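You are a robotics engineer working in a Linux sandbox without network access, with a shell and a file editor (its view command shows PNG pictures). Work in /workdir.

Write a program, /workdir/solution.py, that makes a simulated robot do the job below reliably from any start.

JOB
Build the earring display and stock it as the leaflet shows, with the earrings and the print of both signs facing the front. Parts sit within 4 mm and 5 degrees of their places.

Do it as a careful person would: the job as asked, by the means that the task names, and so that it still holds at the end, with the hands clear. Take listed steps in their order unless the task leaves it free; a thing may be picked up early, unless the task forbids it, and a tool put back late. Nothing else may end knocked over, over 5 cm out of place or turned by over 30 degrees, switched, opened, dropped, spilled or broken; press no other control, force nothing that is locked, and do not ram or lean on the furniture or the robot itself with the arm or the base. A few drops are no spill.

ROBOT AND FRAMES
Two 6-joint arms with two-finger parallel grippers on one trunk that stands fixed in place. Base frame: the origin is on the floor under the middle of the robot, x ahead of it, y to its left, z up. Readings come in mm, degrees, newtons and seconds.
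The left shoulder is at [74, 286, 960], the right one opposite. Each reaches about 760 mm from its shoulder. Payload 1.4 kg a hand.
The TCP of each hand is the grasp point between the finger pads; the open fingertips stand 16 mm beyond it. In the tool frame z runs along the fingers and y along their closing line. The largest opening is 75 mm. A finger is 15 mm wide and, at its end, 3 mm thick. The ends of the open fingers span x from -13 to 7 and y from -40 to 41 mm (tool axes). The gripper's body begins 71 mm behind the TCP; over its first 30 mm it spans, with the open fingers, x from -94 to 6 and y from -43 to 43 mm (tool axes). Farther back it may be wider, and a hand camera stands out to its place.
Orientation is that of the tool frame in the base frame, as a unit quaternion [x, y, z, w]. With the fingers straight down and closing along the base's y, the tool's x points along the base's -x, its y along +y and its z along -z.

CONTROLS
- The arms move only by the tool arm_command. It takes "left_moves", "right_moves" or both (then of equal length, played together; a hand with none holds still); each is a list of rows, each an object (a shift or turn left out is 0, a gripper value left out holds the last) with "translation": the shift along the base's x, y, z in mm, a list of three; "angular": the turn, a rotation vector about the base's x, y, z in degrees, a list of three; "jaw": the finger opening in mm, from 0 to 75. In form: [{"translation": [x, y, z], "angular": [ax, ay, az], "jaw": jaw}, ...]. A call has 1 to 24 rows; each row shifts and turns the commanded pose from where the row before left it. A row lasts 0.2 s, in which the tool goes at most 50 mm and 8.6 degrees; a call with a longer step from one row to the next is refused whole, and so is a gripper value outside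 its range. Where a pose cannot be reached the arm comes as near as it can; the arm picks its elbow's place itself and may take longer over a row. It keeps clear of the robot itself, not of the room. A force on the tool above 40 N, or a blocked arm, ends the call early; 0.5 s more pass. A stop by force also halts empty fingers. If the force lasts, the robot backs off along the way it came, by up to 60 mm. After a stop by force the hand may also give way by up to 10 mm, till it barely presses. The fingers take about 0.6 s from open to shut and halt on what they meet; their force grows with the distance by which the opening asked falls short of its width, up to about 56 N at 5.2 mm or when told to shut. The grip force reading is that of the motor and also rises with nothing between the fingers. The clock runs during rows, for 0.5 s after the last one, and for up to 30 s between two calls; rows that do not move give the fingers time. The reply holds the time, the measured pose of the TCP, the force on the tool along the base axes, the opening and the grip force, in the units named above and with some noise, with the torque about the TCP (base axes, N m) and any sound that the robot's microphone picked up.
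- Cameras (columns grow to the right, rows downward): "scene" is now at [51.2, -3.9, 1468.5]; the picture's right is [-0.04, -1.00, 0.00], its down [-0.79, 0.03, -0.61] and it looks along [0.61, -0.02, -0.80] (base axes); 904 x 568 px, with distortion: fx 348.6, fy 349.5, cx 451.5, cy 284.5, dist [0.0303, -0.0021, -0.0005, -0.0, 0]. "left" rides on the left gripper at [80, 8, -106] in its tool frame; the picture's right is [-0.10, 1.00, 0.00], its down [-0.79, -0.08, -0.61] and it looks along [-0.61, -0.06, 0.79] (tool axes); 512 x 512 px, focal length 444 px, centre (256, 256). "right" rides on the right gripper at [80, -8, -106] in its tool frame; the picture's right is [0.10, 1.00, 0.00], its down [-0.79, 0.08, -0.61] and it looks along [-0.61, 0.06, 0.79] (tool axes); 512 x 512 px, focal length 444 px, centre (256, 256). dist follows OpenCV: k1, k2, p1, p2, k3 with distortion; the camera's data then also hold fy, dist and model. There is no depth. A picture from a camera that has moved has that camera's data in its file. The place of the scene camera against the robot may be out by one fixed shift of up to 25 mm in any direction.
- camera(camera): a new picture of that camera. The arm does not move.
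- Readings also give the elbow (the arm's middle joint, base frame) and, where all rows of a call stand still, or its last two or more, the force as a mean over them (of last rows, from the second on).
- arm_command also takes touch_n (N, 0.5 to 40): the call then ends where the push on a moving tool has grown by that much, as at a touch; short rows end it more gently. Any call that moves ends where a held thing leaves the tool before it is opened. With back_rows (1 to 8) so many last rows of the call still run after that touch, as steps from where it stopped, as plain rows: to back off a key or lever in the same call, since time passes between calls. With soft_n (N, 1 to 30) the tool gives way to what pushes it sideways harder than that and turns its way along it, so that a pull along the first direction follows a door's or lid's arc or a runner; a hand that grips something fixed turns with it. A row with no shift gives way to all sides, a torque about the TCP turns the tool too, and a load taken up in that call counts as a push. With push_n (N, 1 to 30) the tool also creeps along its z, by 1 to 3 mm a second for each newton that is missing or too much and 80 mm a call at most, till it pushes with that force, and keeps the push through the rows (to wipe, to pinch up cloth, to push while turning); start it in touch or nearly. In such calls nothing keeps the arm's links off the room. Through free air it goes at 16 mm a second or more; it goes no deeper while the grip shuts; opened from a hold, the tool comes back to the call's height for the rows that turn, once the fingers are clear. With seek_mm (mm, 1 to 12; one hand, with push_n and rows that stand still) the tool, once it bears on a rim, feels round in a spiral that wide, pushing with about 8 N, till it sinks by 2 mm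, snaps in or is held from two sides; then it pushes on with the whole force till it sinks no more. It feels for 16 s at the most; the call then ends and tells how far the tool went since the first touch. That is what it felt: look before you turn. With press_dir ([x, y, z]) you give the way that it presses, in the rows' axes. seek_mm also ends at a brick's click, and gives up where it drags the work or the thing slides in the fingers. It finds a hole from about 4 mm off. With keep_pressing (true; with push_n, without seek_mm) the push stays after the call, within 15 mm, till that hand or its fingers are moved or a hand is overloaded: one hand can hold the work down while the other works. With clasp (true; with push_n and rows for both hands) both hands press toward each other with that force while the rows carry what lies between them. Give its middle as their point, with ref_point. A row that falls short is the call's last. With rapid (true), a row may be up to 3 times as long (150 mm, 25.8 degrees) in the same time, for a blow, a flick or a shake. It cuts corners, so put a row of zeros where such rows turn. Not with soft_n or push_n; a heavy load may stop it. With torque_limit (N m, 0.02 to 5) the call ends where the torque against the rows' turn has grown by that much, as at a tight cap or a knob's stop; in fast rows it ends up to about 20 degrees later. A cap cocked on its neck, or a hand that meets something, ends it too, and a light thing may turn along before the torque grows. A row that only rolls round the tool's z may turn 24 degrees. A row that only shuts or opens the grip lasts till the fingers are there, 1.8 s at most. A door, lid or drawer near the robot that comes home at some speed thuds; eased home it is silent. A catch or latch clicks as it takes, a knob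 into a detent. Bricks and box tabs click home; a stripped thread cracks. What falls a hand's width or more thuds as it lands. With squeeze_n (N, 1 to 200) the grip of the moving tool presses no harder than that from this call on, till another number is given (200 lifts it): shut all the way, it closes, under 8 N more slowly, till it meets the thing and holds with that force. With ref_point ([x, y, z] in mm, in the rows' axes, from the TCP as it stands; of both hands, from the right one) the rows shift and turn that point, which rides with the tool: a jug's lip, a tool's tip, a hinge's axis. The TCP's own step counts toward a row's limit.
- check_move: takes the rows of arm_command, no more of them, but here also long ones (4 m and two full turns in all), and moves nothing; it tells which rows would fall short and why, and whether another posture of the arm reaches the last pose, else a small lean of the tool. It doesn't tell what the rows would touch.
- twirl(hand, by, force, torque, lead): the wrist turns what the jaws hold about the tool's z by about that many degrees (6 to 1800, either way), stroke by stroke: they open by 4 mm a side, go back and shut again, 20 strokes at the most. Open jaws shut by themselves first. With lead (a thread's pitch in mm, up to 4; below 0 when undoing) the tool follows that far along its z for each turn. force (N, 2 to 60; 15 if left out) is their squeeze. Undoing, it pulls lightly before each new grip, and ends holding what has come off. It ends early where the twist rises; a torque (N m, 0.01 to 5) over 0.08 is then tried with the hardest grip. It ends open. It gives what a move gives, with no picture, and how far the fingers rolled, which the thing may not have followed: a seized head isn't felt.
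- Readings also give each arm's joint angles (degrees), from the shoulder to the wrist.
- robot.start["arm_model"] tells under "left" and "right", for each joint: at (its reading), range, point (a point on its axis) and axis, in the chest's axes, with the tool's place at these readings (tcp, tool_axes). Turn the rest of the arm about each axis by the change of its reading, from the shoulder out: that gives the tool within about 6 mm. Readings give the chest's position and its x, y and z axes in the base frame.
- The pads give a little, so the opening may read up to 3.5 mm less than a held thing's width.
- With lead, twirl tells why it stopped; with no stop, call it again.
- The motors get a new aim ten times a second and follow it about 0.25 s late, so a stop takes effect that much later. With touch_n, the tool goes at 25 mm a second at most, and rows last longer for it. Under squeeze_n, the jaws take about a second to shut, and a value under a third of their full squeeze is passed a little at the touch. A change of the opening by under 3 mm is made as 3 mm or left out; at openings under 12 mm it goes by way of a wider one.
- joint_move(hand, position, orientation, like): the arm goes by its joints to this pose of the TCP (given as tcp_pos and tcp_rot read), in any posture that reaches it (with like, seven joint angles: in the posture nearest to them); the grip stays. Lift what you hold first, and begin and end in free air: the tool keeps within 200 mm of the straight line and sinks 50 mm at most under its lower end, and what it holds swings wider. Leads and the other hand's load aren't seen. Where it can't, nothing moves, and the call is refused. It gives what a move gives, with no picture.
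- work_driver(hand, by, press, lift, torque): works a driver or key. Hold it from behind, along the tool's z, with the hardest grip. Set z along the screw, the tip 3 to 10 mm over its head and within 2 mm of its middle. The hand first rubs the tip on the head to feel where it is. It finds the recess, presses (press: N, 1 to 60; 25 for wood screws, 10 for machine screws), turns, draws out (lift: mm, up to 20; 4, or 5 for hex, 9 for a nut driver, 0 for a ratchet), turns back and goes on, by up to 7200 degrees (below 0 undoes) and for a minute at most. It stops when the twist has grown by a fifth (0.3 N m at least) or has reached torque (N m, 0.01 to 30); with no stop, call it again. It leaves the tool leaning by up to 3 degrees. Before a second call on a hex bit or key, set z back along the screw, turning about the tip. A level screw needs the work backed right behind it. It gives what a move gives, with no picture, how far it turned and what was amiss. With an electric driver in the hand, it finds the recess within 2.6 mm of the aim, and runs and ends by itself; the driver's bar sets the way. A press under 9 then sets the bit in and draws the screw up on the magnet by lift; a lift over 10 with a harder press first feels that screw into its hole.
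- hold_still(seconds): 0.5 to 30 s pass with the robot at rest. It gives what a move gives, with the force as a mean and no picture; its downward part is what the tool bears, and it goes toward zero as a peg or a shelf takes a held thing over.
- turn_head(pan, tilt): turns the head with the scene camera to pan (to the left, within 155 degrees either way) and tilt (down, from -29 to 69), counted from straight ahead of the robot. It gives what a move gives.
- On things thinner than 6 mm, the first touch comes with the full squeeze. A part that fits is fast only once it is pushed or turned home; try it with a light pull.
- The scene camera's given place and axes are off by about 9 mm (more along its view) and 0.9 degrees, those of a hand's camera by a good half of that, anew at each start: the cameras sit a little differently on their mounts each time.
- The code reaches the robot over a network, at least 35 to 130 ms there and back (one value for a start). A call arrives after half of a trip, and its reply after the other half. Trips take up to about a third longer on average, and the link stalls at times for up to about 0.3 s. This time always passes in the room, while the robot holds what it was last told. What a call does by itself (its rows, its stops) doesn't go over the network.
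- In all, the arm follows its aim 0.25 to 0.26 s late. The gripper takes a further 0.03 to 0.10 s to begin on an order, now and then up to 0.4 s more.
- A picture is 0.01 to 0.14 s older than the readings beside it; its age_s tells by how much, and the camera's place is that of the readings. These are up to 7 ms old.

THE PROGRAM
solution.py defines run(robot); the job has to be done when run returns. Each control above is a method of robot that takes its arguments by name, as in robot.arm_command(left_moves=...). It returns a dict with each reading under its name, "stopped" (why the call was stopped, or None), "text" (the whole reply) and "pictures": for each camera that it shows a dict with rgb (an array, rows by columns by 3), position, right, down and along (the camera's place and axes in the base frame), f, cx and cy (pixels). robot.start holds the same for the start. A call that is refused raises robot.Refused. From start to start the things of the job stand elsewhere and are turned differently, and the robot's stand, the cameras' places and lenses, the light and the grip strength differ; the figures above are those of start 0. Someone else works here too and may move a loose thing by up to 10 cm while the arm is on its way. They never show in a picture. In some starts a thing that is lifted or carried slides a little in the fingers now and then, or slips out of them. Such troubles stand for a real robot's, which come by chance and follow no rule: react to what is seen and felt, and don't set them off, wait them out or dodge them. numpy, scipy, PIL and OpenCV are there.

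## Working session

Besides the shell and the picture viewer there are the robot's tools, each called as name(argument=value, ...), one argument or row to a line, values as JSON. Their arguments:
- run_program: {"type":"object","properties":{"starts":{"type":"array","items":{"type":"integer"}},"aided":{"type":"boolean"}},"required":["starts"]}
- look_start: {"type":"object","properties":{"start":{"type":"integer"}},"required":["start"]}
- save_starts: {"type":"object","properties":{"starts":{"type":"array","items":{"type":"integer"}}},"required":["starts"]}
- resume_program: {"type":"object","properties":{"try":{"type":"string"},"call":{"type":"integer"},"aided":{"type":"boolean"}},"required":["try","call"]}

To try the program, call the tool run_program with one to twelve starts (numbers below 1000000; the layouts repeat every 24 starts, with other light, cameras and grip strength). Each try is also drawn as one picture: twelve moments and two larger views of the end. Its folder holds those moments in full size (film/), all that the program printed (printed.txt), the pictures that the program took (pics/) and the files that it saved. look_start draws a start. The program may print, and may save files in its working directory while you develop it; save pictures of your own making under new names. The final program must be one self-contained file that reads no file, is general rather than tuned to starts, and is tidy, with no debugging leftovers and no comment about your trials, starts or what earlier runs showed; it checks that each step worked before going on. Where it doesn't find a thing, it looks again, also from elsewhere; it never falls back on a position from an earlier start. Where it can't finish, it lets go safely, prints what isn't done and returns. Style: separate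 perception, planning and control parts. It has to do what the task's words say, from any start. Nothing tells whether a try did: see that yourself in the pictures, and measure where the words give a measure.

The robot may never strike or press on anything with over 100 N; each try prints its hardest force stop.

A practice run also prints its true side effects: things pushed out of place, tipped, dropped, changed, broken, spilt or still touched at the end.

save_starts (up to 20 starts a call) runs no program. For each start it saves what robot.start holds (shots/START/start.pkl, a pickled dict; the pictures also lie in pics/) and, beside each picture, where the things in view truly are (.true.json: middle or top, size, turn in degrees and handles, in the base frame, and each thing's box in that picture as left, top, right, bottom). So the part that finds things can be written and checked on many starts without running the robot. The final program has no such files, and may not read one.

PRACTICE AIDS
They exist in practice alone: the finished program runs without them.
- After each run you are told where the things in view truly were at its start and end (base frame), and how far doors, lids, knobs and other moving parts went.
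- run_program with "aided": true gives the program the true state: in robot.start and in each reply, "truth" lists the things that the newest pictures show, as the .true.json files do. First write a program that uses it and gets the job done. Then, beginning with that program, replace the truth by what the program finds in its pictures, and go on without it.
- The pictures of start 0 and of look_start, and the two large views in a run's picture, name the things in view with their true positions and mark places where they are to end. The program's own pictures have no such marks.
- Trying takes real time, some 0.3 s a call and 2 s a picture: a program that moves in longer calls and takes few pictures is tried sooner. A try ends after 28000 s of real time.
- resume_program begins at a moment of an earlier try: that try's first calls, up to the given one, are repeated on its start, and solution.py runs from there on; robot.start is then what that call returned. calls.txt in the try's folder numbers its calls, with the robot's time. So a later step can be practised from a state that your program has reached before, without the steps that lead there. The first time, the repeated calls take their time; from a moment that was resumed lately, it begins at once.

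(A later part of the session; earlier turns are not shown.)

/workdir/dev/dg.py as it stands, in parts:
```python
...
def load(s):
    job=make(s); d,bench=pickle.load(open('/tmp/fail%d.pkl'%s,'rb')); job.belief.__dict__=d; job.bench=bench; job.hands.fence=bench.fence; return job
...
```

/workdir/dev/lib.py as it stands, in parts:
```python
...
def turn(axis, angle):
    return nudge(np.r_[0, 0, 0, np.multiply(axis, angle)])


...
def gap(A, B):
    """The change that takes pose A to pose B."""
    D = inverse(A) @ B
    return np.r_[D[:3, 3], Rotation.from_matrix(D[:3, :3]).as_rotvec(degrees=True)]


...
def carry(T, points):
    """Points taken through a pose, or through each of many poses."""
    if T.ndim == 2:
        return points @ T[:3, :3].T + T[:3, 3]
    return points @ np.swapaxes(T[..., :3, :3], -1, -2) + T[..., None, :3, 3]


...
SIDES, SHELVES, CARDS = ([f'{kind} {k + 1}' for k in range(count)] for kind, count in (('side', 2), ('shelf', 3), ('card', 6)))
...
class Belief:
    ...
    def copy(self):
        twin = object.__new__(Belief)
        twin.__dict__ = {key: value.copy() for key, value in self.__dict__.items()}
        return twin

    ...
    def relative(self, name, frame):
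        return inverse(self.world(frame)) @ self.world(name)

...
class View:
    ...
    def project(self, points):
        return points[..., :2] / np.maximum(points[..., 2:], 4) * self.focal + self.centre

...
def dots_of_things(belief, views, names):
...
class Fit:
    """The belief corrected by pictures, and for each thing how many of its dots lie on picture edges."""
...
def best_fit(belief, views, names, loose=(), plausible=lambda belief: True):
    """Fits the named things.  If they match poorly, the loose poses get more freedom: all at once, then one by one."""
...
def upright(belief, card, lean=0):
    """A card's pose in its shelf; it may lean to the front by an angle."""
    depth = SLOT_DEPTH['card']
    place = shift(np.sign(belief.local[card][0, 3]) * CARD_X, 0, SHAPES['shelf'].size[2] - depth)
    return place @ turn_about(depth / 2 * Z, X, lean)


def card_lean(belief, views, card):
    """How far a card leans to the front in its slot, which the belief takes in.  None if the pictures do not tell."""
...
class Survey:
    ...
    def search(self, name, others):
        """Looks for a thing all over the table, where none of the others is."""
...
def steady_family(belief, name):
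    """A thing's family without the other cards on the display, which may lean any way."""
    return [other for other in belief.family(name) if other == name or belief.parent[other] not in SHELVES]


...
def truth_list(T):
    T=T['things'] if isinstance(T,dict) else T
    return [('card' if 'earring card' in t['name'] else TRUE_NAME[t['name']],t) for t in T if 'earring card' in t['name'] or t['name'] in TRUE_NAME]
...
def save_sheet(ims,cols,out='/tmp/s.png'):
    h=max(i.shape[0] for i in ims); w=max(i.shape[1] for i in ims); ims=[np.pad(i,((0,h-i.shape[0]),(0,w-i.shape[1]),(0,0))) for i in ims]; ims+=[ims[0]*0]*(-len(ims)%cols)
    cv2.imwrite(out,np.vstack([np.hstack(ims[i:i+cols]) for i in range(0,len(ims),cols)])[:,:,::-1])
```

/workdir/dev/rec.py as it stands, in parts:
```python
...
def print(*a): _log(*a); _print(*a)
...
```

```bash
cd /workdir; cat > dev/st1.py <<'EOF'
import re,sys,glob
for run in sys.argv[1:]:
    f=glob.glob('/workdir/runs/%s*/say.txt'%run)[0]; out=[]
    for l in open(f):
        if ' STAND ' in l: out.append(l.split()[0]+' c'+l.split()[3]+l.split()[4][0]+':')
        elif out and ' lean card' in l:
            m=re.search(r'card \d (\S+) T\[(\d+),.*/(\d+)$',l.strip())
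            if m: out[-1]+=' %s/%s'%(m[1][:4].rstrip('.'),m[3])
        elif out and 'pushed' in l: out[-1]+='(%.1f)'%float(l.split()[2])
        elif out and l.split()[1:2] in(['shut'],['open'],['back'],['push']): out[-1]+=' '+''.join(l.split()[1:])[:9]
        elif 'LEANS' in l: out.append(l.strip())
    print(run); print('\n'.join(out))
EOF
python3 dev/st1.py 025 027_start5 027_start32 | cut -c1-170 | grep -v "^[0-9]* c.*: [^ ]*$"; python3 - <<'EOF'
import pickle
L=pickle.load(open('/workdir/runs/027_start32/log.pkl','rb'))
for n,name,kw,r in L[::-1]:
    if r.get('truth'):
        T=r['truth']; T=T['things'] if isinstance(T,dict) else T
        print([t for t in T if 'earring' in t['name']][:1]); break
EOF
```

```text
025
1000 LEANS [5.7, 5.8, 6.3, 5.6, 5.5, 6.3] ['/6', '/6', '/6', '/6', '/6', '/6']
1000 c1r: 5.84/6 6.01/6 5.85/6 -1.8/2(0.2) 1.75/1
1014 c2r: 5.99/6 6.38/6 6.13/6 -1.9/2(0.2) -2.4/3
1026 c6r: 6.58/6 6.79/6 6.88/6 0.02/1(-1.2) -4.4/6(1.0) -4.3/6
1040 c3r: 6.74/6 6.62/6 6.57/6 1.68/1(-2.9) -0.0/1(-1.3) -1.1/1(-0.7) 0.07/0
1056 c5r: 6.69/6 6.85/6 6.86/6 -1.8/3(0.3) -1.9/3
1068 c4r: 6.73/6 6.65/6 6.64/6 0.41/0(-1.4) -2.3/3(0.9) -2.3/3
1086 LEANS [6.3, -2.4, 0.7, -2.7, -2.3, -4.7] ['/6', '/3', '/0', '/3', '/3', '/6']
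1086 c1r: 6.87/6 6.82/6 6.72/6 1.24/0(-1.8) -4.6/6(1.0) -4.2/6
1101 c6l: -5.4/6 -5.3/6 -5.3/6 2.63/2(-1.6) 2.66/2
1119 LEANS [-3.9, 7.3, 6.6, 6.3, 6.7, 6.8] ['/6', '/6', '/6', '/6', '/6', '/6']
1119 c2r: 7.45/6 7.41/6 7.17/6 -3.9/6(1.4) -4.0/6
1133 c1l: -4.1/6 None/6 None/6 None/6(6.5) None/6
1149 c6r: 6.92/6 6.97/6 7.12/6 -1.6/2(-0.4) 1.61/0
1164 c3r: 6.55/6 6.51/6 6.49/6 -0.0/0(-1.1) -2.0/2(0.7) -6.1/6
1180 c4r: 6.90/6 6.71/6 6.56/6 -4.7/6(1.2) -5.2/6
1192 c5r: 6.75/6 6.94/6 6.79/6 -2.0/3(0.3) -2.0/3
1212 LEANS [6.9, None, -5.3, -5.6, -1.8, 0.7] ['/6', '/6', '/6', '/6', '/3', '/0']
1212 c1r: 7.04/6 7.07/6 7.02/6 -4.3/6(1.8) -4.4/6
1227 c2r: -4.5/6 -4.5/6 None/6 7.11/6(5.0) 6.95/6
1239 c3r: -5.6/6 -5.4/6 None/6 6.77/6(2.5) 6.55/6
1251 c4r: -4.5/6 -5.1/6 -5.0/6 None/6(3.3) 6.76/6
1267 LEANS [-4.1, 7.3, 6.8, 6.4, -2.0, 1.3] ['/6', '/6', '/6', '/6', '/3', '/0']
1267 c1l: -4.1/6 6.82/5
1273 c2r: 6.79/6 6.82/6 6.56/6 0.76/0(-1.6) -5.1/6(1.1) -4.3/6
1290 c3r: 6.46/6 6.42/6 6.20/6 0.07/0(-0.8) 0.04/0(-0.7) -0.1/0(-0.5) 5.98/6
1306 c4r: 6.83/6 6.77/6 6.57/6 0.08/1(-0.8) -0.2/1(-0.6) -0.5/1(-0.2) 1.34/1
1332 LEANS [7.2, -4.2, 6.3, 1.8, -1.8, 0.3] ['/6', '/6', '/6', '/1', '/3', '/0']
1332 c1r: 6.91/6 7.07/6 7.06/6 -1.6/3(1.1) -1.6/3
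1346 c2r: -4.3/6 None/6 None/6 -3.1/4(-2.6) 2.55/1(0.3) 2.56/1
1361 c3r: 6.39/6 6.04/6 5.81/6 -3.5/3(2.4) -3.6/3
1380 LEANS [-1.6, 2.8, -3.1, 0.7, -1.7, 0.3] ['/3', '/1', '/3', '/0', '/3', '/0']
027_start5
837 LEANS [5.0, 4.8, 5.3, 5.6, 5.7, 5.1] ['/6', '/6', '/6', '/6', '/6', '/6']
837 c1l: 6.25/6 6.52/6 6.50/6 5.98/5(-9.0) -0.6/1(-4.7) -5.1/6(-3.2) -4.9/6
857 c2l: 6.24/6 6.46/6 6.63/6 6.12/5(-7.7) 4.43/2(-4.7) -1.3/3(-1.5) -1.4/3(-1.5) -4.6/6(-1.2) -4.1/6
880 c6l: 5.81/6 6.08/6 6.15/6 3.59/4(-6.2) 1.53/2(-3.9) 1.13/0(-2.6) -4.7/6(0.7) -4.6/6
901 c3l: 5.96/6 6.29/6 6.75/6 -0.5/0(-2.1) -0.5/0(-2.1) None/3(0.2) -0.9/3
918 c4l: 5.98/6 5.99/6 6.08/6 5.11/5(-7.1) 3.32/2(-5.2) -0.5/2(-1.9) -4.4/6(-0.5) -5.0/6
938 c5l: 6.07/6 6.17/6 6.14/6 0.78/0(-3.9) 0.66/0(-2.5) -1.0/2(-1.0) -1.0/2(-1.0) -2.3/3(-0.4) -2.8/3
960 LEANS [-5.3, -5.4, -2.9, -4.8, -2.5, -6.2] ['/6', '/6', '/3', '/6', '/3', '/6']
960 c2l: -6.5/6 None/6 -7.4/10 None/22(-14.1) None/23(-8.0) -8.0/23(-4.1) -6.6/22(-1.6) -5.6/21(-0.9) -5.2/20(-0.4) 3.82/12(8.6) None/6
987 c1l:
998 LEANS [5.4, 5.9, 6.0, -5.1, -2.6, -5.9] ['/6', '/6', '/6', '/6', '/3', '/6']
1005 c3l: 6.38/6 6.58/6 6.68/6 1.10/1(-2.1) -0.6/1(-0.2) -0.7/1(-0.0) -5.1/6(1.9) -5.1/6
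1025 c6l: -4.9/6 -4.9/6 -4.9/6 -2.7/4(-3.0) 6.07/6(-1.9) 5.87/6
1039 c4l: -5.2/6 -5.1/6 -5.8/6 -2.1/2(-1.5) 5.91/6(-0.3) 6.05/6
1055 LEANS [-6.0, -6.2, -6.2, 6.2, -1.2, 5.9] ['/6', '/6', '/6', '/6', '/3', '/6']
1055 c2l: -6.0/6 -6.6/7 -7.1/14 None/29(-14.5) None/28(-12.5) None/28(-12.5) None/26(-11.3) None/22(62.0) -8.0/22
1078 c1l:
027_start32
744 LEANS [-6.8, -6.8, -7.6, 5.4, 5.5, 4.6] ['/6', '/6', '/6', '/6', '/6', '/6']
744 c2l: -6.8/6 -7.2/8 5.88/6 5.88/6(-7.3) 5.78/6
761 c3l: -7.0/6 -6.8/6 -6.9/6 6.47/6(2.5) 6.80/6
773 c6l: 6.66/6 6.89/6 7.03/6 1.45/0(-3.8) -0.1/2(-1.9) -0.1/2(-1.9) -4.3/6(0.2) -4.2/6
791 c5l: 5.45/6 5.38/6 5.33/6 1.44/2(-3.2) -0.7/0(-1.0) -0.7/0(-1.0) -2.9/2(0.6) 0.20/1
814 LEANS [6.5, 6.4, 7.0, 5.0, -0.8, -4.7] ['/6', '/6', '/6', '/6', '/1', '/6']
814 c2l: 6.35/6 6.42/6 7.01/6 3.24/2(-5.3) 1.06/1(-2.6) -4.8/6(0.3) -4.7/6
830 c1l: 6.84/6 6.91/6 7.04/6 1.78/0(-4.2) -0.1/1(-2.0) -0.7/1(-0.7) -6.3/6(2.3) -6.4/6
848 c3l: 6.96/6 7.14/6 7.54/6 1.26/1(-3.3) -0.5/3(-1.7) None/6(1.0) -4.8/6
864 c6l: -4.9/6 -6.2/6 -6.3/6 5.62/6(-1.8) 5.64/6
883 LEANS [-5.5, -6.3, -6.4, 5.2, -0.7, 5.8] ['/6', '/6', '/6', '/6', '/0', '/6']
883 c2l: -6.2/6 None/6 None/6 3.50/6(-1.5) 5.36/6
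901 c3l: -6.1/6 -6.2/6 -6.2/6 6.10/6(4.0) 6.69/6
916 c6l: 6.91/6 6.95/6 6.49/6 3.54/2(-5.6) -0.7/1(-0.9) -2.6/3(0.5) -0.5/0
932 c4l: 5.65/6 5.59/6 5.72/6 2.89/3(-4.6) -0.3/0(-1.7) -2.6/2(0.3) -0.1/0
950 LEANS [6.2, 6.4, 4.9, -1.3, -0.8, -1.0] ['/6', '/6', '/6', '/0', '/0', '/0']
950 c2l: 6.33/6 6.41/6 7.00/6 1.78/0(-3.9) None/2(0.3) 3.66/4
965 c1l: 5.88/6 6.71/6 6.52/6 5.26/4(-7.2) 1.11/0(-3.1) -0.1/1(-2.2) -4.8/6(0.7) -6.6/6
984 c3l: 6.38/6 6.93/6 6.41/4 5.72/3(-8.0) 1.34/1(-3.4) None/2(-2.1) None/3(-1.7) None/6(0.1) -4.5/6
1007 LEANS [-5.5, 4.2, -4.6, 0.1, -0.1, 1.4] ['/6', '/4', '/6', '/0', '/0', '/0']
1007 c2l: 4.22/4 4.70/4 5.65/4 0.04/0(-2.3) -2.6/3(0.3) -2.5/3
1023 c1l: None/6 None/6 None/6 3.92/6(-0.3) 5.96/6
1035 c3l: -6.2/6 -6.1/6 -6.1/6 -3.1/3(-4.1) 1.16/1(0.6) None/1(5.0) 3.74/2
1053 LEANS [6.5, -2.5, 3.6, -0.1, -0.1, 1.7] ['/6', '/3', '/2', '/0', '/0', '/0']
1053 c1l: 6.56/6 6.89/6 7.03/6 None/2(-1.1) None/3(-0.3) -2.5/3
1069 LEANS [-2.6, -2.7, 3.3, 1.0, 0.8, 1.3] ['/3', '/3', '/2', '/0', '/0', '/0']
[{'name': 'pink earring card', 'centre': [393.0, 83.0, 813.0], 'size': [55.0, 5.0, 60.0], 'yaw': -89.0, 'tilt': 0, 'foot_top_z': [783.0, 843.0]}]
```

```bash
cd /workdir/dev; cat rf.py; cat > ln.py <<'EOF'
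from lib import *
from rf import load
ims=[]
run=sys.argv[1]
for a in sys.argv[2:]:
    n,card=a.split(':'); card='card '+card
    B,views,*_=load(run,int(n)); v=views[0]
    fit=best_fit(B,views,steady_family(B,B.parent[card]),[v.camera,B.parent[card]]); B=fit.belief
    lean=card_lean(B,views,card); f=Fit(B,lambda g:dots_of_things(g,views,[card]))
    k=4; im=cv2.resize(v.image.clip(0,255).astype(np.uint8),None,fx=k,fy=k,interpolation=cv2.INTER_CUBIC)
    for F in (fit,f):
        for u,t in zip(F.spots.pixels,F.trust): cv2.circle(im,tuple(((u+.5)*k-.5).round().astype(int)),1,(0,255,0) if t>.3 else (255,0,0),-1)
    c=(v.project(carry(B.relative(card,v.frame),np.array([[0,0,30.]])))[0]*k).astype(int); c=c.clip((300,500),(2048-300,2048-500))
    ims.append(im[c[1]-500:c[1]+500,c[0]-300:c[0]+300][::-1,::-1].copy()); print(n,lean,gap(upright(B,card),f.belief.local[card]),gap(np.eye(4),B.local[B.parent[card]])[3:])
save_sheet(ims,3)
EOF
python3 ln.py 028_start50 820:1 808:1 838:3
```

```text
from lib import *
import glob
from PIL import Image
def load(run,n):
    run=glob.glob('../runs/%s*'%run)[0]
    B=object.__new__(Belief); B.__dict__=pickle.load(open('%s/b%04d.pkl'%(run,n),'rb')); B.cov=B.cov.astype(float)
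    subjects,names,share,count=pickle.load(open('%s/n%04d.pkl'%(run,n),'rb')); views=[]
    for k in range(n-count+1,n+1):
        f=glob.glob('%s/raw%04d_*.png'%(run,k))[0]; views.append(View(B,f[:-4].split('_')[-1],np.array(Image.open(f).convert('RGB'))))
    return B,views,list(subjects),[str(n) for n in names]
if __name__=='__main__':
    B,views,subjects,names=load(sys.argv[1],int(sys.argv[2])); ims=[]
    print([B.spread(n,views[0].frame) for n in subjects])
    for k in (1,1,2,4):
        b=B.copy(); b.cov=b.cov*k*k; t=time.time(); f=best_fit(b,views,names); print(k,'%.2f %.1f %.2fs'%(f.share(),f.surprise,time.time()-t),[gap(B.relative(n,views[0].frame),f.belief.relative(n,views[0].frame)) for n in subjects]); ims+=[draw_fit(v,[f],1) for v in views]
    save_sheet(ims,4)
820 -3.431738398790292 [ 1.19 -0.24  0.14 -2.99  0.09  0.07] [-2.62  0.06 -0.23]
808 7.3946165033537214 [ 1.15  0.4   0.28  8.53  0.   -0.04] [-2.47 -0.01 -0.21]
838 -3.204022896178067 [ 0.52  0.01  0.2  -2.78  0.05 -0.19] [-3.03 -0.53 -0.46]
```

View /tmp/s.png

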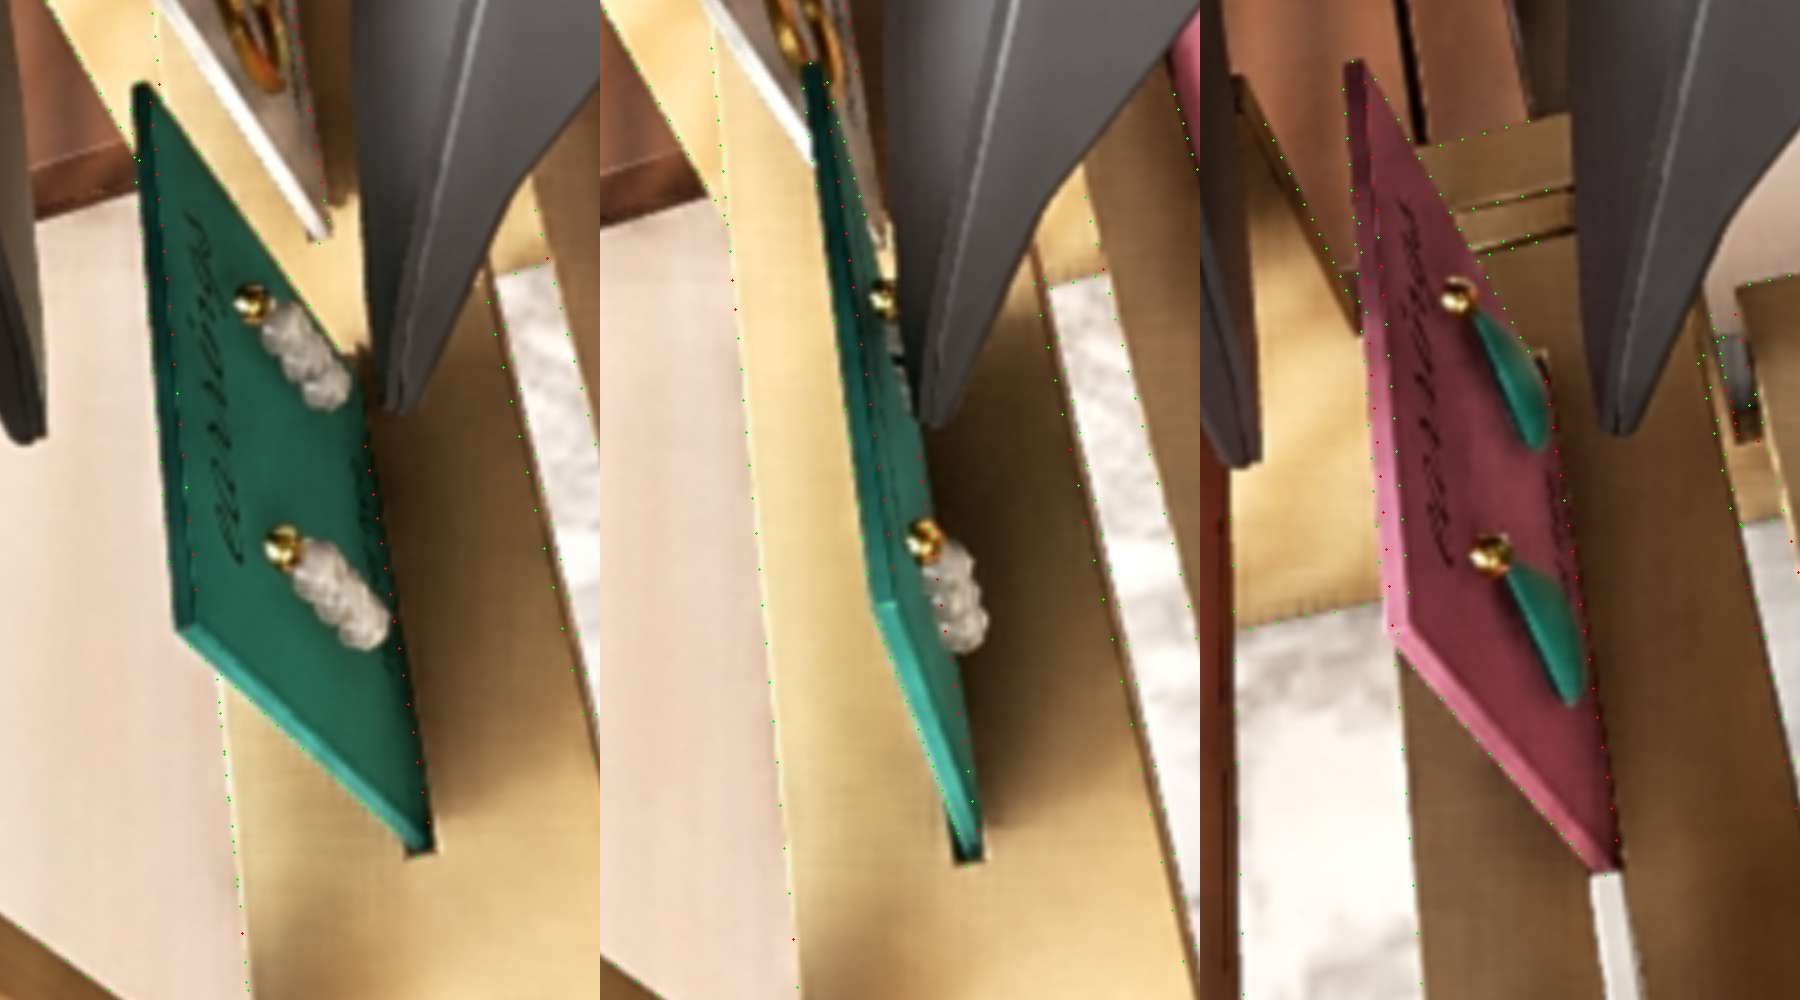

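```bash
cd /workdir/dev; cat > ln2.py <<'EOF'
from lib import *
import lib,re,glob
from rf import load
lib.LEAN_BIAS=0
res={}
for run in sys.argv[1:]:
    d=glob.glob('../runs/%s*'%run)[0]; L=pickle.load(open(d+'/log.pkl','rb'))
    print(run,'shelf tilts',{t['tilt'] for n,_,_,r in L[-300:] if r.get('truth') for k,t in truth_list(r['truth']) if k=='shelf'})
    rows=[re.match(r'(\d+) +lean (card \d) (\S+) T\[(\d+),.*/(\d+)$',l.strip()) for l in open(d+'/say.txt')]; rows=[m for m in rows if m]
    for m in rows[::max(1,len(rows)//45)]:
        B,views,*_=load(run,int(m[1])); card=m[2]
        for s in SHELVES:
            B.local[s]=B.local[s]@turn(X,-np.degrees(np.arcsin(B.local[s][2,1])))
        fit=best_fit(B,views,steady_family(B,B.parent[card]),[views[0].camera,B.parent[card]]); B=fit.belief
        lean=card_lean(B,views,card)
        if lean is not None: res.setdefault(int(m[5])*(int(np.sign(lean)) if int(m[5])>1 else 1),[]).append(round(float(lean),1))
for k in sorted(res): print(k,sorted(res[k]))
EOF
export OMP_NUM_THREADS=1; python3 ln2.py 028_start50 028_start31 > /tmp/a.txt & python3 ln2.py 028_start27 027_start32; wait; cat /tmp/a.txt
```

```text
028_start27 shelf tilts {0}
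027_start32 shelf tilts {0}
-6 [-6.3, -6.3, -6.3, -6.2, -6.2, -6.2, -6.2, -6.2, -6.1, -6.1, -6.1, -6.1, -6.1, -6.0, -6.0, -6.0, -6.0, -6.0, -6.0, -5.9, -5.9, -5.8, -5.5, -5.4]
-4 [-4.0, -3.7]
-3 [-3.8, -3.4, -3.4, -2.1]
-2 [-3.9, -2.0, -1.4]
0 [-0.5, -0.3, -0.3, -0.3, -0.1, -0.1, -0.1, -0.0, -0.0, 0.9, 1.8, 2.0]
1 [-2.1, -2.0, -1.8, -1.7, 0.5, 0.6, 1.4, 1.6, 1.6]
2 [1.7, 1.8, 2.0, 2.1, 2.2, 2.7]
3 [2.3, 2.4, 3.5]
4 [3.6, 4.1, 4.6, 4.6, 5.8]
5 [4.4]
6 [5.2, 5.6, 5.6, 5.7, 5.7, 5.8, 5.8, 5.9, 5.9, 5.9, 5.9, 5.9, 6.0, 6.0, 6.0, 6.0, 6.0, 6.0, 6.1, 6.1, 6.1, 6.1, 6.2, 6.2, 6.2, 6.3, 6.6, 6.7, 7.1, 7.2, 7.2, 7.3, 7.4, 7.4, 7.5, 7.9]
028_start50 shelf tilts {0}
028_start31 shelf tilts {0}
-6 [-6.4, -6.4, -6.2, -6.2, -6.1, -6.1, -6.1, -6.0, -6.0, -6.0, -6.0, -6.0, -5.9, -5.9, -5.9, -5.8, -4.9, -4.0, -3.9]
-5 [-5.4, -4.2]
-4 [-4.0, -4.0, -3.9, -3.8, -3.2]
-3 [-3.6, -2.8, -2.3, -2.2, -2.1, -0.0]
0 [-1.3, -0.8, -0.1, -0.1, 0.0, 0.3, 0.3, 1.7, 2.2]
1 [-1.5, -1.5, -0.8, -0.2, -0.1, -0.0, 0.2, 2.2]
2 [1.7]
3 [5.7]
4 [4.1]
6 [5.8, 5.8, 5.8, 5.9, 5.9, 5.9, 5.9, 5.9, 5.9, 5.9, 6.0, 6.0, 6.0, 6.1, 6.1, 6.1, 6.1, 6.1, 6.1, 6.1, 6.1, 6.1, 6.1, 6.1, 6.2, 6.2, 6.2, 6.2, 6.3, 6.3, 6.3, 6.4, 6.5, 7.0, 7.3, 7.6]
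```

```bash
cd /workdir/dev; ls; wc -l src/*; cat src/h_skills.py
```

```text
a2.py
all.sh
build.py
c1.py
c2.py
c3.py
cal1.pkl
cal2.pkl
cal3.pkl
cl.py
cl2.py
d20.py
dg.py
dv.py
e1.py
e10.py
e2.py
e3.py
e4.py
e5.py
e6.py
e7.py
e8.py
e9.py
ed.py
edges.py
f0.py
f1.py
f2.py
fake.py
fan.py
fc.py
g0.py
geo0.py
geo1.py
jl.py
k1.py
k2.py
k3.py
k4.py
kin0.py
lay.py
layouts.pkl
le.py
le2.py
lib.py
ln.py
ln2.py
m0.py
m1.py
m2.py
m3.py
m4.py
m5.py
m6.py
m7.py
mounts.pkl
p1.py
pathchk.py
pk.py
placed.pkl
reach.py
rec.py
rf.py
s0.py
s1.py
s2.py
sheet.py
src
st1.py
t0.py
t1.py
t2.py
tl.py
v0.py
w1.py
w2.py
w3.py
xlib.py
z1.py
z2.py
   120 src/a_geometry.py
   313 src/b_models.py
   195 src/c_belief.py
   282 src/d_vision.py
   171 src/e_survey.py
   267 src/f_planning.py
   131 src/f_seats.py
   188 src/f_workplace.py
   196 src/g_control.py
   393 src/h_skills.py
   143 src/i_sliding.py
   189 src/j_job.py
  2588 total
# ======================================================================================
# Control: looking, picking and fitting
# ======================================================================================


class Hands:
    """The two arms at work: one handles a part while the other one's camera watches."""

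    def __init__(self, rig):
        self.rig, self.belief, self.arms = rig, rig.belief, rig.arms
        self.fence, self.views, self.filled = None, [], []

    def space(self, hand, **options):
        return Space(self.belief, hand, self.fence, **options)

    def park(self, hand):
        arm = self.arms[hand]
        if travel(arm.joints, PARKED[hand]) > 40:
            arm.follow(route(self.space(hand), arm.joints, PARKED[hand], arm.opening))

    def go(self, hand, q, jaw=None):
        """Takes an arm to a posture, to stand there with a given opening; the other arm makes way if need be."""
        arm = self.arms[hand]
        if jaw is not None and jaw < arm.jaw:
            self.back_out(hand)
            arm.set_jaw(jaw, squeeze=15)
        if self.space(hand).room_to_other_arm(q[None], arm.opening)[0] < 25:
            self.park(OTHER[hand])
        try:
            path = route(self.space(hand), arm.joints, q, arm.opening)
        except NoWay:
            self.park(OTHER[hand])
            path = route(self.space(hand), arm.joints, q, arm.opening)
        arm.follow(path)
        if jaw not in (None, arm.jaw):
            arm.set_jaw(jaw)

    def look(self, cameras, *subjects, plausible=lambda belief: True):
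        """Corrects the belief by a picture from each camera, if they show the subjects about where they are expected."""
        names = list(dict.fromkeys(name for subject in subjects for name in steady_family(self.belief, subject)))
        self.views = views = [self.rig.view(hand) for hand in cameras]
        fit = best_fit(self.belief, views, names, [*cameras, *subjects], plausible)
        good = fit.share() > .35 and all(fit.share(name) > .25 for name in subjects if fit.expected.get(name, 0) > 10)
        self.note(views, fit, subjects, good)
        if good:
            self.belief.adopt(fit.belief)
        return good

    def note(self, *args):
        pass

    def close_on(self, name, hand, grip):
        """Brings the open jaws round a thing, guided by the hand's camera, and shuts them."""
        arm, belief = self.arms[hand], self.belief
        jaw = thickness_of(name) + choose_play(self.space(hand, ignore=[name], alone=True), thickness_of(name), belief.world(name) @ grip)
        self.go(hand, arm.posture_for(belief.world(name) @ grip @ shift(z=-STAND_OFF)), jaw)
        for _ in range(3):
            belief.loosen(belief.family(name)[0], lying(2, .8))
            for stand_off in (STAND_OFF - 8, 0):
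                if belief.parent[name] in SHELVES:
                    self.lean_of(hand, name)
                if not self.look([hand], name):
                    raise Setback(f'the {name} is not where it was')
                tool = belief.world(name) @ grip @ shift(z=-stand_off)
                arm.glide(tool)
                if gap(tool, belief.world(hand))[2] > -9:
                    arm.settle(tool, tool @ shift(z=8), np.array([1.5, 1.2, 1.2, 1, 1, 1]), 3)
            self.look([hand], name)
            self.say('close', jaw, gap(grip, belief.relative(hand, name)))
            if gap(grip, belief.relative(hand, name))[2] > -4 and self.grips(hand, name):
                return
            self.withdraw(hand, jaw)
        raise Setback(f'the fingers do not get round the {name}')

    def grips(self, hand, name):
        """Shuts the jaws and tells whether the thing is between them."""
        self.arms[hand].set_jaw(0)
        return max(.5, thickness_of(name) - 2.5) < self.arms[hand].opening < thickness_of(name) + 1.5

    def pick(self, name, hand, grip, lift=LIFT):
        arm, belief = self.arms[hand], self.belief
        self.close_on(name, hand, grip)
        self.take_in_hand(name, hand)
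        arm.relax()
        if lift:
            arm.glide(shift(z=lift) @ belief.world(hand), 5, free=False)
        if not self.look([hand], name):
            raise Setback(f'the {name} is not in the hand')
        self.say('held', arm.opening, gap(grip, belief.relative(hand, name)))

    def take_in_hand(self, name, hand):
        """The closing pads have centred the thing and turned it parallel to themselves."""
        belief = self.belief
        across = X if kind_of(name) == 'side' else Y
        local = belief.relative(name, hand)
        normal = local[:3, :3] @ across
        local = turn(np.cross(normal, Y) * np.sign(normal[1]), 1 / RAD) @ local
        local = shift(y=-local[1, 3]) @ local
        belief.put(name, hand, local, np.zeros(6))
        belief.loosen(name, np.r_[1.2 - 1.05 * across, .2 + across], inverse(local)[:3, 3])

    def watch(self, hand, seat, tools):
        """Brings the other hand's camera to where it tells most about the part over its seat."""
        watcher, postures = self.arms[OTHER[hand]], self.arms[hand].posture_for(np.array(tools))
        names = [seat.name] + steady_family(self.belief, 'base')
        later = self.belief.copy()
        later.opening[watcher.hand] = WIDE_OPEN
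        later.set_joints(hand, later.as_read(hand, postures[-1]))
        later.strain(hand, later.world(seat.name)[:3, 3])
        unsettle_display(later, self.filled, 1.5)
        later = foresee(later, hand, postures[-1], names)[0]
        space = Space(later, watcher.hand, self.fence)
        for q in postures[:-1]:
            space.avoid_other_arm(q)
        for q in ranked_views(space, seat.frame(later)[:3, 3] + Z * seat.depth, names, seat.concern)[:4]:
            with contextlib.suppress(NoWay):
                watcher.follow(route(self.space(watcher.hand), watcher.joints, q, watcher.opening))
                return watcher.jaw == WIDE_OPEN or watcher.set_jaw(WIDE_OPEN)
        raise Setback(f'no view of the place for the {seat.name}')

    def let_go(self, name, hand, parent):
        self.arms[hand].relax()
        self.belief.hand_over(name, parent)
        self.withdraw(hand, thickness_of(name) + JAW_PLAY)

    def withdraw(self, hand, jaw):
        arm = self.arms[hand]
        if jaw != arm.jaw:
            arm.set_jaw(jaw)
        arm.glide(way_out(self.space(hand), self.belief.world(hand), jaw), free=False)

    def check_hold(self, hand):
        """Forgets the place of a part that is no longer between the fingers."""
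        for name in self.belief.riders(hand):
            if not self.grips(hand, name):
                print(f'The {name} has slipped out of the hand.')
                self.say('LOST', name, self.belief.world(name)[:3, 3])
                del self.belief.parent[name]
                if kind_of(name) != 'shelf':
                    raise Setback(f'the {name} is lost')

    def back_out(self, hand):
        """Takes a hand clear of whatever it is near; empty jaws open first."""
        arm, belief = self.arms[hand], self.belief
        for _ in range(2):
            if self.space(hand, alone=True).clearance(arm.joints[None], 0)[0] > 9:
                return
            if belief.riders(hand):
                return arm.glide(shift(z=35) @ belief.world(hand), 4, free=False)
            self.withdraw(hand, arm.jaw)

    def lay_down(self, name, hand, spot):
        """Puts the held thing flat on the table."""
        arm, belief = self.arms[hand], self.belief

        def tool(height):
            return shift(z=height) @ belief.on_table(spot) @ inverse(belief.local[name])

        self.go(hand, arm.posture_for(tool(30)))
        arm.glide(tool(8))
        arm.bear([tool(height) for height in (6, 4, 2, 0, 0, 0)], -np.outer((0, 0, 0, 1, 2, 2), Z), belief.world(name)[:3, 3])
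        self.let_go(name, hand, 'table')
        belief.put(name, 'table', flat(belief.spot(name)), lying(4, 2))
        self.look([hand], name)

    def visit(self, hand, target, names, concern, belief=None, **distances):
        """Takes a hand's camera to a telling view of things."""
        space = Space(belief or self.belief, hand, self.fence, alone=True)
        for q in ranked_views(space, target, names, concern, **distances)[:4]:
            with contextlib.suppress(NoWay):
                return self.go(hand, q)
        raise Setback(f'no view of the {names[0]} is in reach')

    def lean_of(self, hand, card):
        """Takes a picture of a card on the display and tells how it leans."""
        if not self.look([hand], self.belief.parent[card]):
            raise Setback(f'the {self.belief.parent[card]} is not where it was')
        lean = card_lean(self.belief, self.views, card)
        self.say('      lean', card, lean, self.truth(card))
        return lean

    def stand_up(self, card):
        """Stands a leaning card up between half-shut fingers, with no touch on the display.  Tells whether it needed that."""
        belief = self.belief
        cost, hand, fork = choose_fork(belief, self.fence, card)
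        self.say('STAND', card, hand, cost, fork[:3, 3], fork[:3, 2])
        if not np.isfinite(cost):
            raise Setback(f'the {card} is out of reach')
        arm = self.arms[hand]

        def place():
            return belief.world(belief.parent[card]) @ upright(belief, card)

        def come_to(tool, allowed):
            arm.glide(tool, 4)
            arm.settle(tool, tool @ shift(z=TIP), np.array([4, allowed, 1.5, 3, 3, 2]), 4)
            self.say('      at', gap(tool @ shift(z=TIP), belief.world(hand) @ shift(z=TIP)))

        self.go(hand, arm.posture_for(shift(z=STAND_OFF) @ place() @ fork), FORK_OPEN)
        unsettle_display(belief, self.filled, .5)
        for height in (FORK_DEPTH + 5, 0):
            lean = self.lean_of(hand, card)
            if lean is not None and abs(lean) < LEAN_ALLOWED:
                return False
            come_to(shift(z=height) @ place() @ fork, 2)
        for _ in range(4):
            lean = self.lean_of(hand, card) or 0
            if 0 < abs(lean) < LEAN_ALLOWED:
                break
            come_to(place() @ shift(y=FORK_PAST * np.sign(lean)) @ fork, .7)
            arm.set_jaw(FORK_SHUT + FORK_DEPTH * abs(fork[2, 1]), squeeze=5)
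            self.say('      shut', arm.opening)
            for _ in range(3):
                lean = self.lean_of(hand, card)
                if lean is None or abs(lean) < 2.2:
                    break
                arm.swing(.7 * lean * place()[:3, 1])
            arm.set_jaw(FORK_OPEN)
            self.say('      open')
        arm.glide(shift(z=STAND_OFF) @ belief.world(hand), 4)
        return True


LEAN_ALLOWED, FORK_PAST = 3.9, .6


def steady_family(belief, name):
    """A thing's family without the other cards on the display, which may lean any way."""
    return [other for other in belief.family(name) if other == name or belief.parent[other] not in SHELVES]


def unsettle_display(belief, filled, sway):
    """Allows for the play of the parts in the filled seats, and for the frame swaying sideways by so many degrees."""
    together = {}
    for name in ['base'] + belief.riders('base'):
        belief.loosen(name, SHIFTINESS[kind_of(name)])
        if kind_of(name) == 'side':
            together[name] = np.r_[0, 0, 0, Y * sway]
            belief.loosen(name, together[name] / 3)
        elif kind_of(name) in ('shelf', 'header'):
            together[name] = np.r_[X * sway * RAD * belief.local[name][2, 3], 0, 0, 0]
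    belief.loosen_together(together)
    for seat in filled:
        if seat.kind != 'card':
            seat.stages()[-1].bind(belief)


PRESS = 2.5
LEAN_LIMIT = .085


class Fitting:
    """Feels a held part into its seat, one end after the other, under the eyes of both hands' cameras."""

    def __init__(self, hands, hand, seat):
        self.hands, self.belief, self.hand, self.arm, self.seat = hands, hands.belief, hand, hands.arms[hand], seat
        self.force = np.zeros(3)

    def tool_for(self, part):
        return self.seat.placed(self.belief, part) @ inverse(self.belief.local[self.seat.name])

    def miss(self, end):
        return self.seat.miss(self.belief, end)

    def caught(self, end):
        return self.seat.caught(self.belief, end)

    def seated(self):
        return max(self.miss(end)[2] for end in (-1, 1)) < 2.5

    def inspect(self, tag='', sway=1.5):
        seat, belief = self.seat, self.belief
        unsettle_display(belief, self.hands.filled, sway if seat.bridges or seat.kind == 'card' else 0)
        belief.allow_slip(seat.name, 1 if self.force.any() else .2)
        seen = self.hands.look(HANDS, seat.name, *seat.holders, plausible=seat.possible)
        self.hands.say('   ', tag, self.miss(seat.end), self.miss(-seat.end), gap(np.eye(4), seat.part(belief))[3:], 'lean', np.array(
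            [gap(np.eye(4), belief.local[n])[4] for n in belief.riders('base') if kind_of(n) == 'side']))
        if not seen:
            raise Setback(f'the {seat.name} is not seen over its place')

    def steer(self, tag, end, *stages):
        """Takes the part through stages of (rows, pose, force at one end), all in the seat's axes, and looks."""
        seat, belief = self.seat, self.belief
        part, parts, forces = seat.part(belief), [], []
        for rows, next_part, next_force in stages:
            parts += list(between(part, next_part, rows))
            forces += list(np.linspace(self.force, next_force, rows + 1)[1:])
            part, self.force = next_part, next_force
        point = carry(belief.world(seat.name) @ seat.axes, seat.tip(end))
        self.arm.bear([self.tool_for(part) for part in parts], forces @ seat.frame(belief)[:3, :3].T, point)
        self.inspect(tag)

    def run(self):
        seat, hands = self.seat, self.hands
        if not seat.holds(self.belief):
            hands.go(self.hand, self.arm.posture_for(self.tool_for(seat.approach(25))))
        hands.watch(self.hand, seat, [self.tool_for(part) for part in (seat.approach(25), np.eye(4), seat.approach(0))])
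        self.belief.allow_slip(seat.name, 3)
        self.inspect('high', .3)
        for self.seat in seat.stages():
            self.enter()
        if seat.bridges:
            self.straighten()
        hands.let_go(seat.name, self.hand, seat.parent)
        self.verify()
        hands.filled.append(seat)

    def enter(self):
        seat = self.seat
        first, second = seat.end, -seat.end
        for attempt in range(4):
            if not self.caught(first):
                self.catch(first, lambda place: seat.slanted(first, place, place[1], place[2] + seat.rise, seat.roll))
            if seat.bridges and not self.caught(second):
                self.catch(second, lambda place: seat.slanted(second, place, 0, seat.depth / 2 - 1, seat.roll))
            elif not self.caught(second):
                self.level()
            if seat.holds(self.belief) and not self.seated():
                self.press_home(3 + attempt)
            if self.seated():
                return
        raise Setback(f'the {seat.name} does not go home')

    def verify(self):
        """Looks at the part once the hand has let go of it."""
        seat, belief, hands = self.seat, self.belief, self.hands
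        for _ in range(2):
            belief.loosen(seat.name, [.5, .5, 1, 1, 1, .3])
            unsettle_display(belief, hands.filled, 1.5)
            if seat.kind == 'card' and hands.look(HANDS, seat.parent) and card_lean(belief, hands.views, seat.name) is not None:
                return hands.say('    DONE', hands.truth(seat.name))
            seen = hands.look(HANDS, seat.name, plausible=seat.possible)
            hands.say('    DONE', self.miss(seat.end), self.miss(-seat.end), gap(np.eye(4), seat.part(belief))[3:], frame_lean(belief), hands.truth(seat.name))
            if seen and max(self.miss(end)[2] for end in (-1, 1)) < 3.5 and (seat.kind != 'header' or abs(frame_lean(belief)) < 1.1):
                return
        raise Setback(f'the {seat.name} does not sit right')

    def catch(self, end, pose_at):
        """Sets one end down by its place and sweeps it across until it drops in."""
        seat, feels = self.seat, self.seat.feels
        sway = min(LEAN_LIMIT * (seat.ends[0][1][2] + seat.depth), 11) * X * feels
        for attempt in range(5):
            def at(place, height):
                return pose_at(seat.home(self.belief, end) + place + Z * (seat.depth + height))

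            landing = seat.landing(seat.end)
            if attempt:
                self.arm.glide(self.tool_for(at(self.miss(end) * (1, 1, 0), seat.hover)), 3, free=False)
            self.force = 0 * Z
            self.arm.glide(self.tool_for(at(landing, seat.hover)), 4, free=end == seat.end)
            self.inspect('hover')
            self.steer('land', end, (3, at(landing, 0), 0 * Z), (3, at(landing, -1), -PRESS * Z))
            for effort in (2, 3, 3.5):
                miss = self.miss(end)
                if self.caught(end) or np.abs(miss * feels).max() > 6:
                    break
                way, goal = -np.sign(miss) * feels, miss * (1 - feels) * X * (not seat.bridges)
                self.steer('sweep', end, (7, at(goal + way * (1 + sway), -1), effort * way / length(way) - PRESS * Z),
                           (4, at(goal, -1), -PRESS * Z))
            if self.caught(end):
                return
        raise Setback(f'the {seat.name} does not catch')

    def level(self):
        """With one corner in the slot: sinks it, slides it to the slot's end and lowers the other corner."""
        seat, end = self.seat, self.seat.end

        def at(x, z, share):
            return seat.slanted(end, np.array([x * end, 0, z]), 0, z + share * max(seat.rise, seat.depth + 4))

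        self.steer('sink', end, (3, at(-6, 3, .9), Y - Z), (3, at(-5, 1, 1), -Y - Z), (2, at(-4, 1, 1), -Z))
        along, height = 2.5 * end * X, self.miss(end)[2].clip(0, 3) + 1.5
        self.steer('level', end, (4, at(1.5, height, 1), along), (3, at(1.5, height, .75), along),
                   (3, at(1.5, 1, .5), along - Z + .7 * Y), (3, at(1, 0, .2), .7 * along - Z - .7 * Y), (2, at(0, 0, 0), -2 * Z))

    def press_home(self, force):
        """With both ends caught: lowers the part level, shaking it a little."""
        height = self.seat.part(self.belief)[2, 3]
        self.steer('press', 0, (3, shift(z=height * .8), 0 * Z), (3, shift(z=height * .3), X + Y - force / 2 * Z),
                   (3, shift(), -X - Y - force * Z), (2, shift(), -force * Z))

    def straighten(self):
        """Brings the display's frame upright by the part in the hand."""
        seat = self.seat
        for _ in range(4):
            off = frame_lean(self.belief) * RAD * (seat.frame(self.belief)[2, 3] - self.belief.world('base')[2, 3])
            if abs(frame_lean(self.belief)) < (.7 if seat.kind == 'header' else 1.2) or abs(off) < 2 and seat.kind == 'shelf':
                return
            self.steer('upright', 0, (4, shift(x=-off) @ seat.part(self.belief), 0 * Z))


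def frame_lean(belief):
    return np.mean([gap(np.eye(4), belief.local[name])[4] for name in SIDES if belief.parent[name] == 'base'])
```

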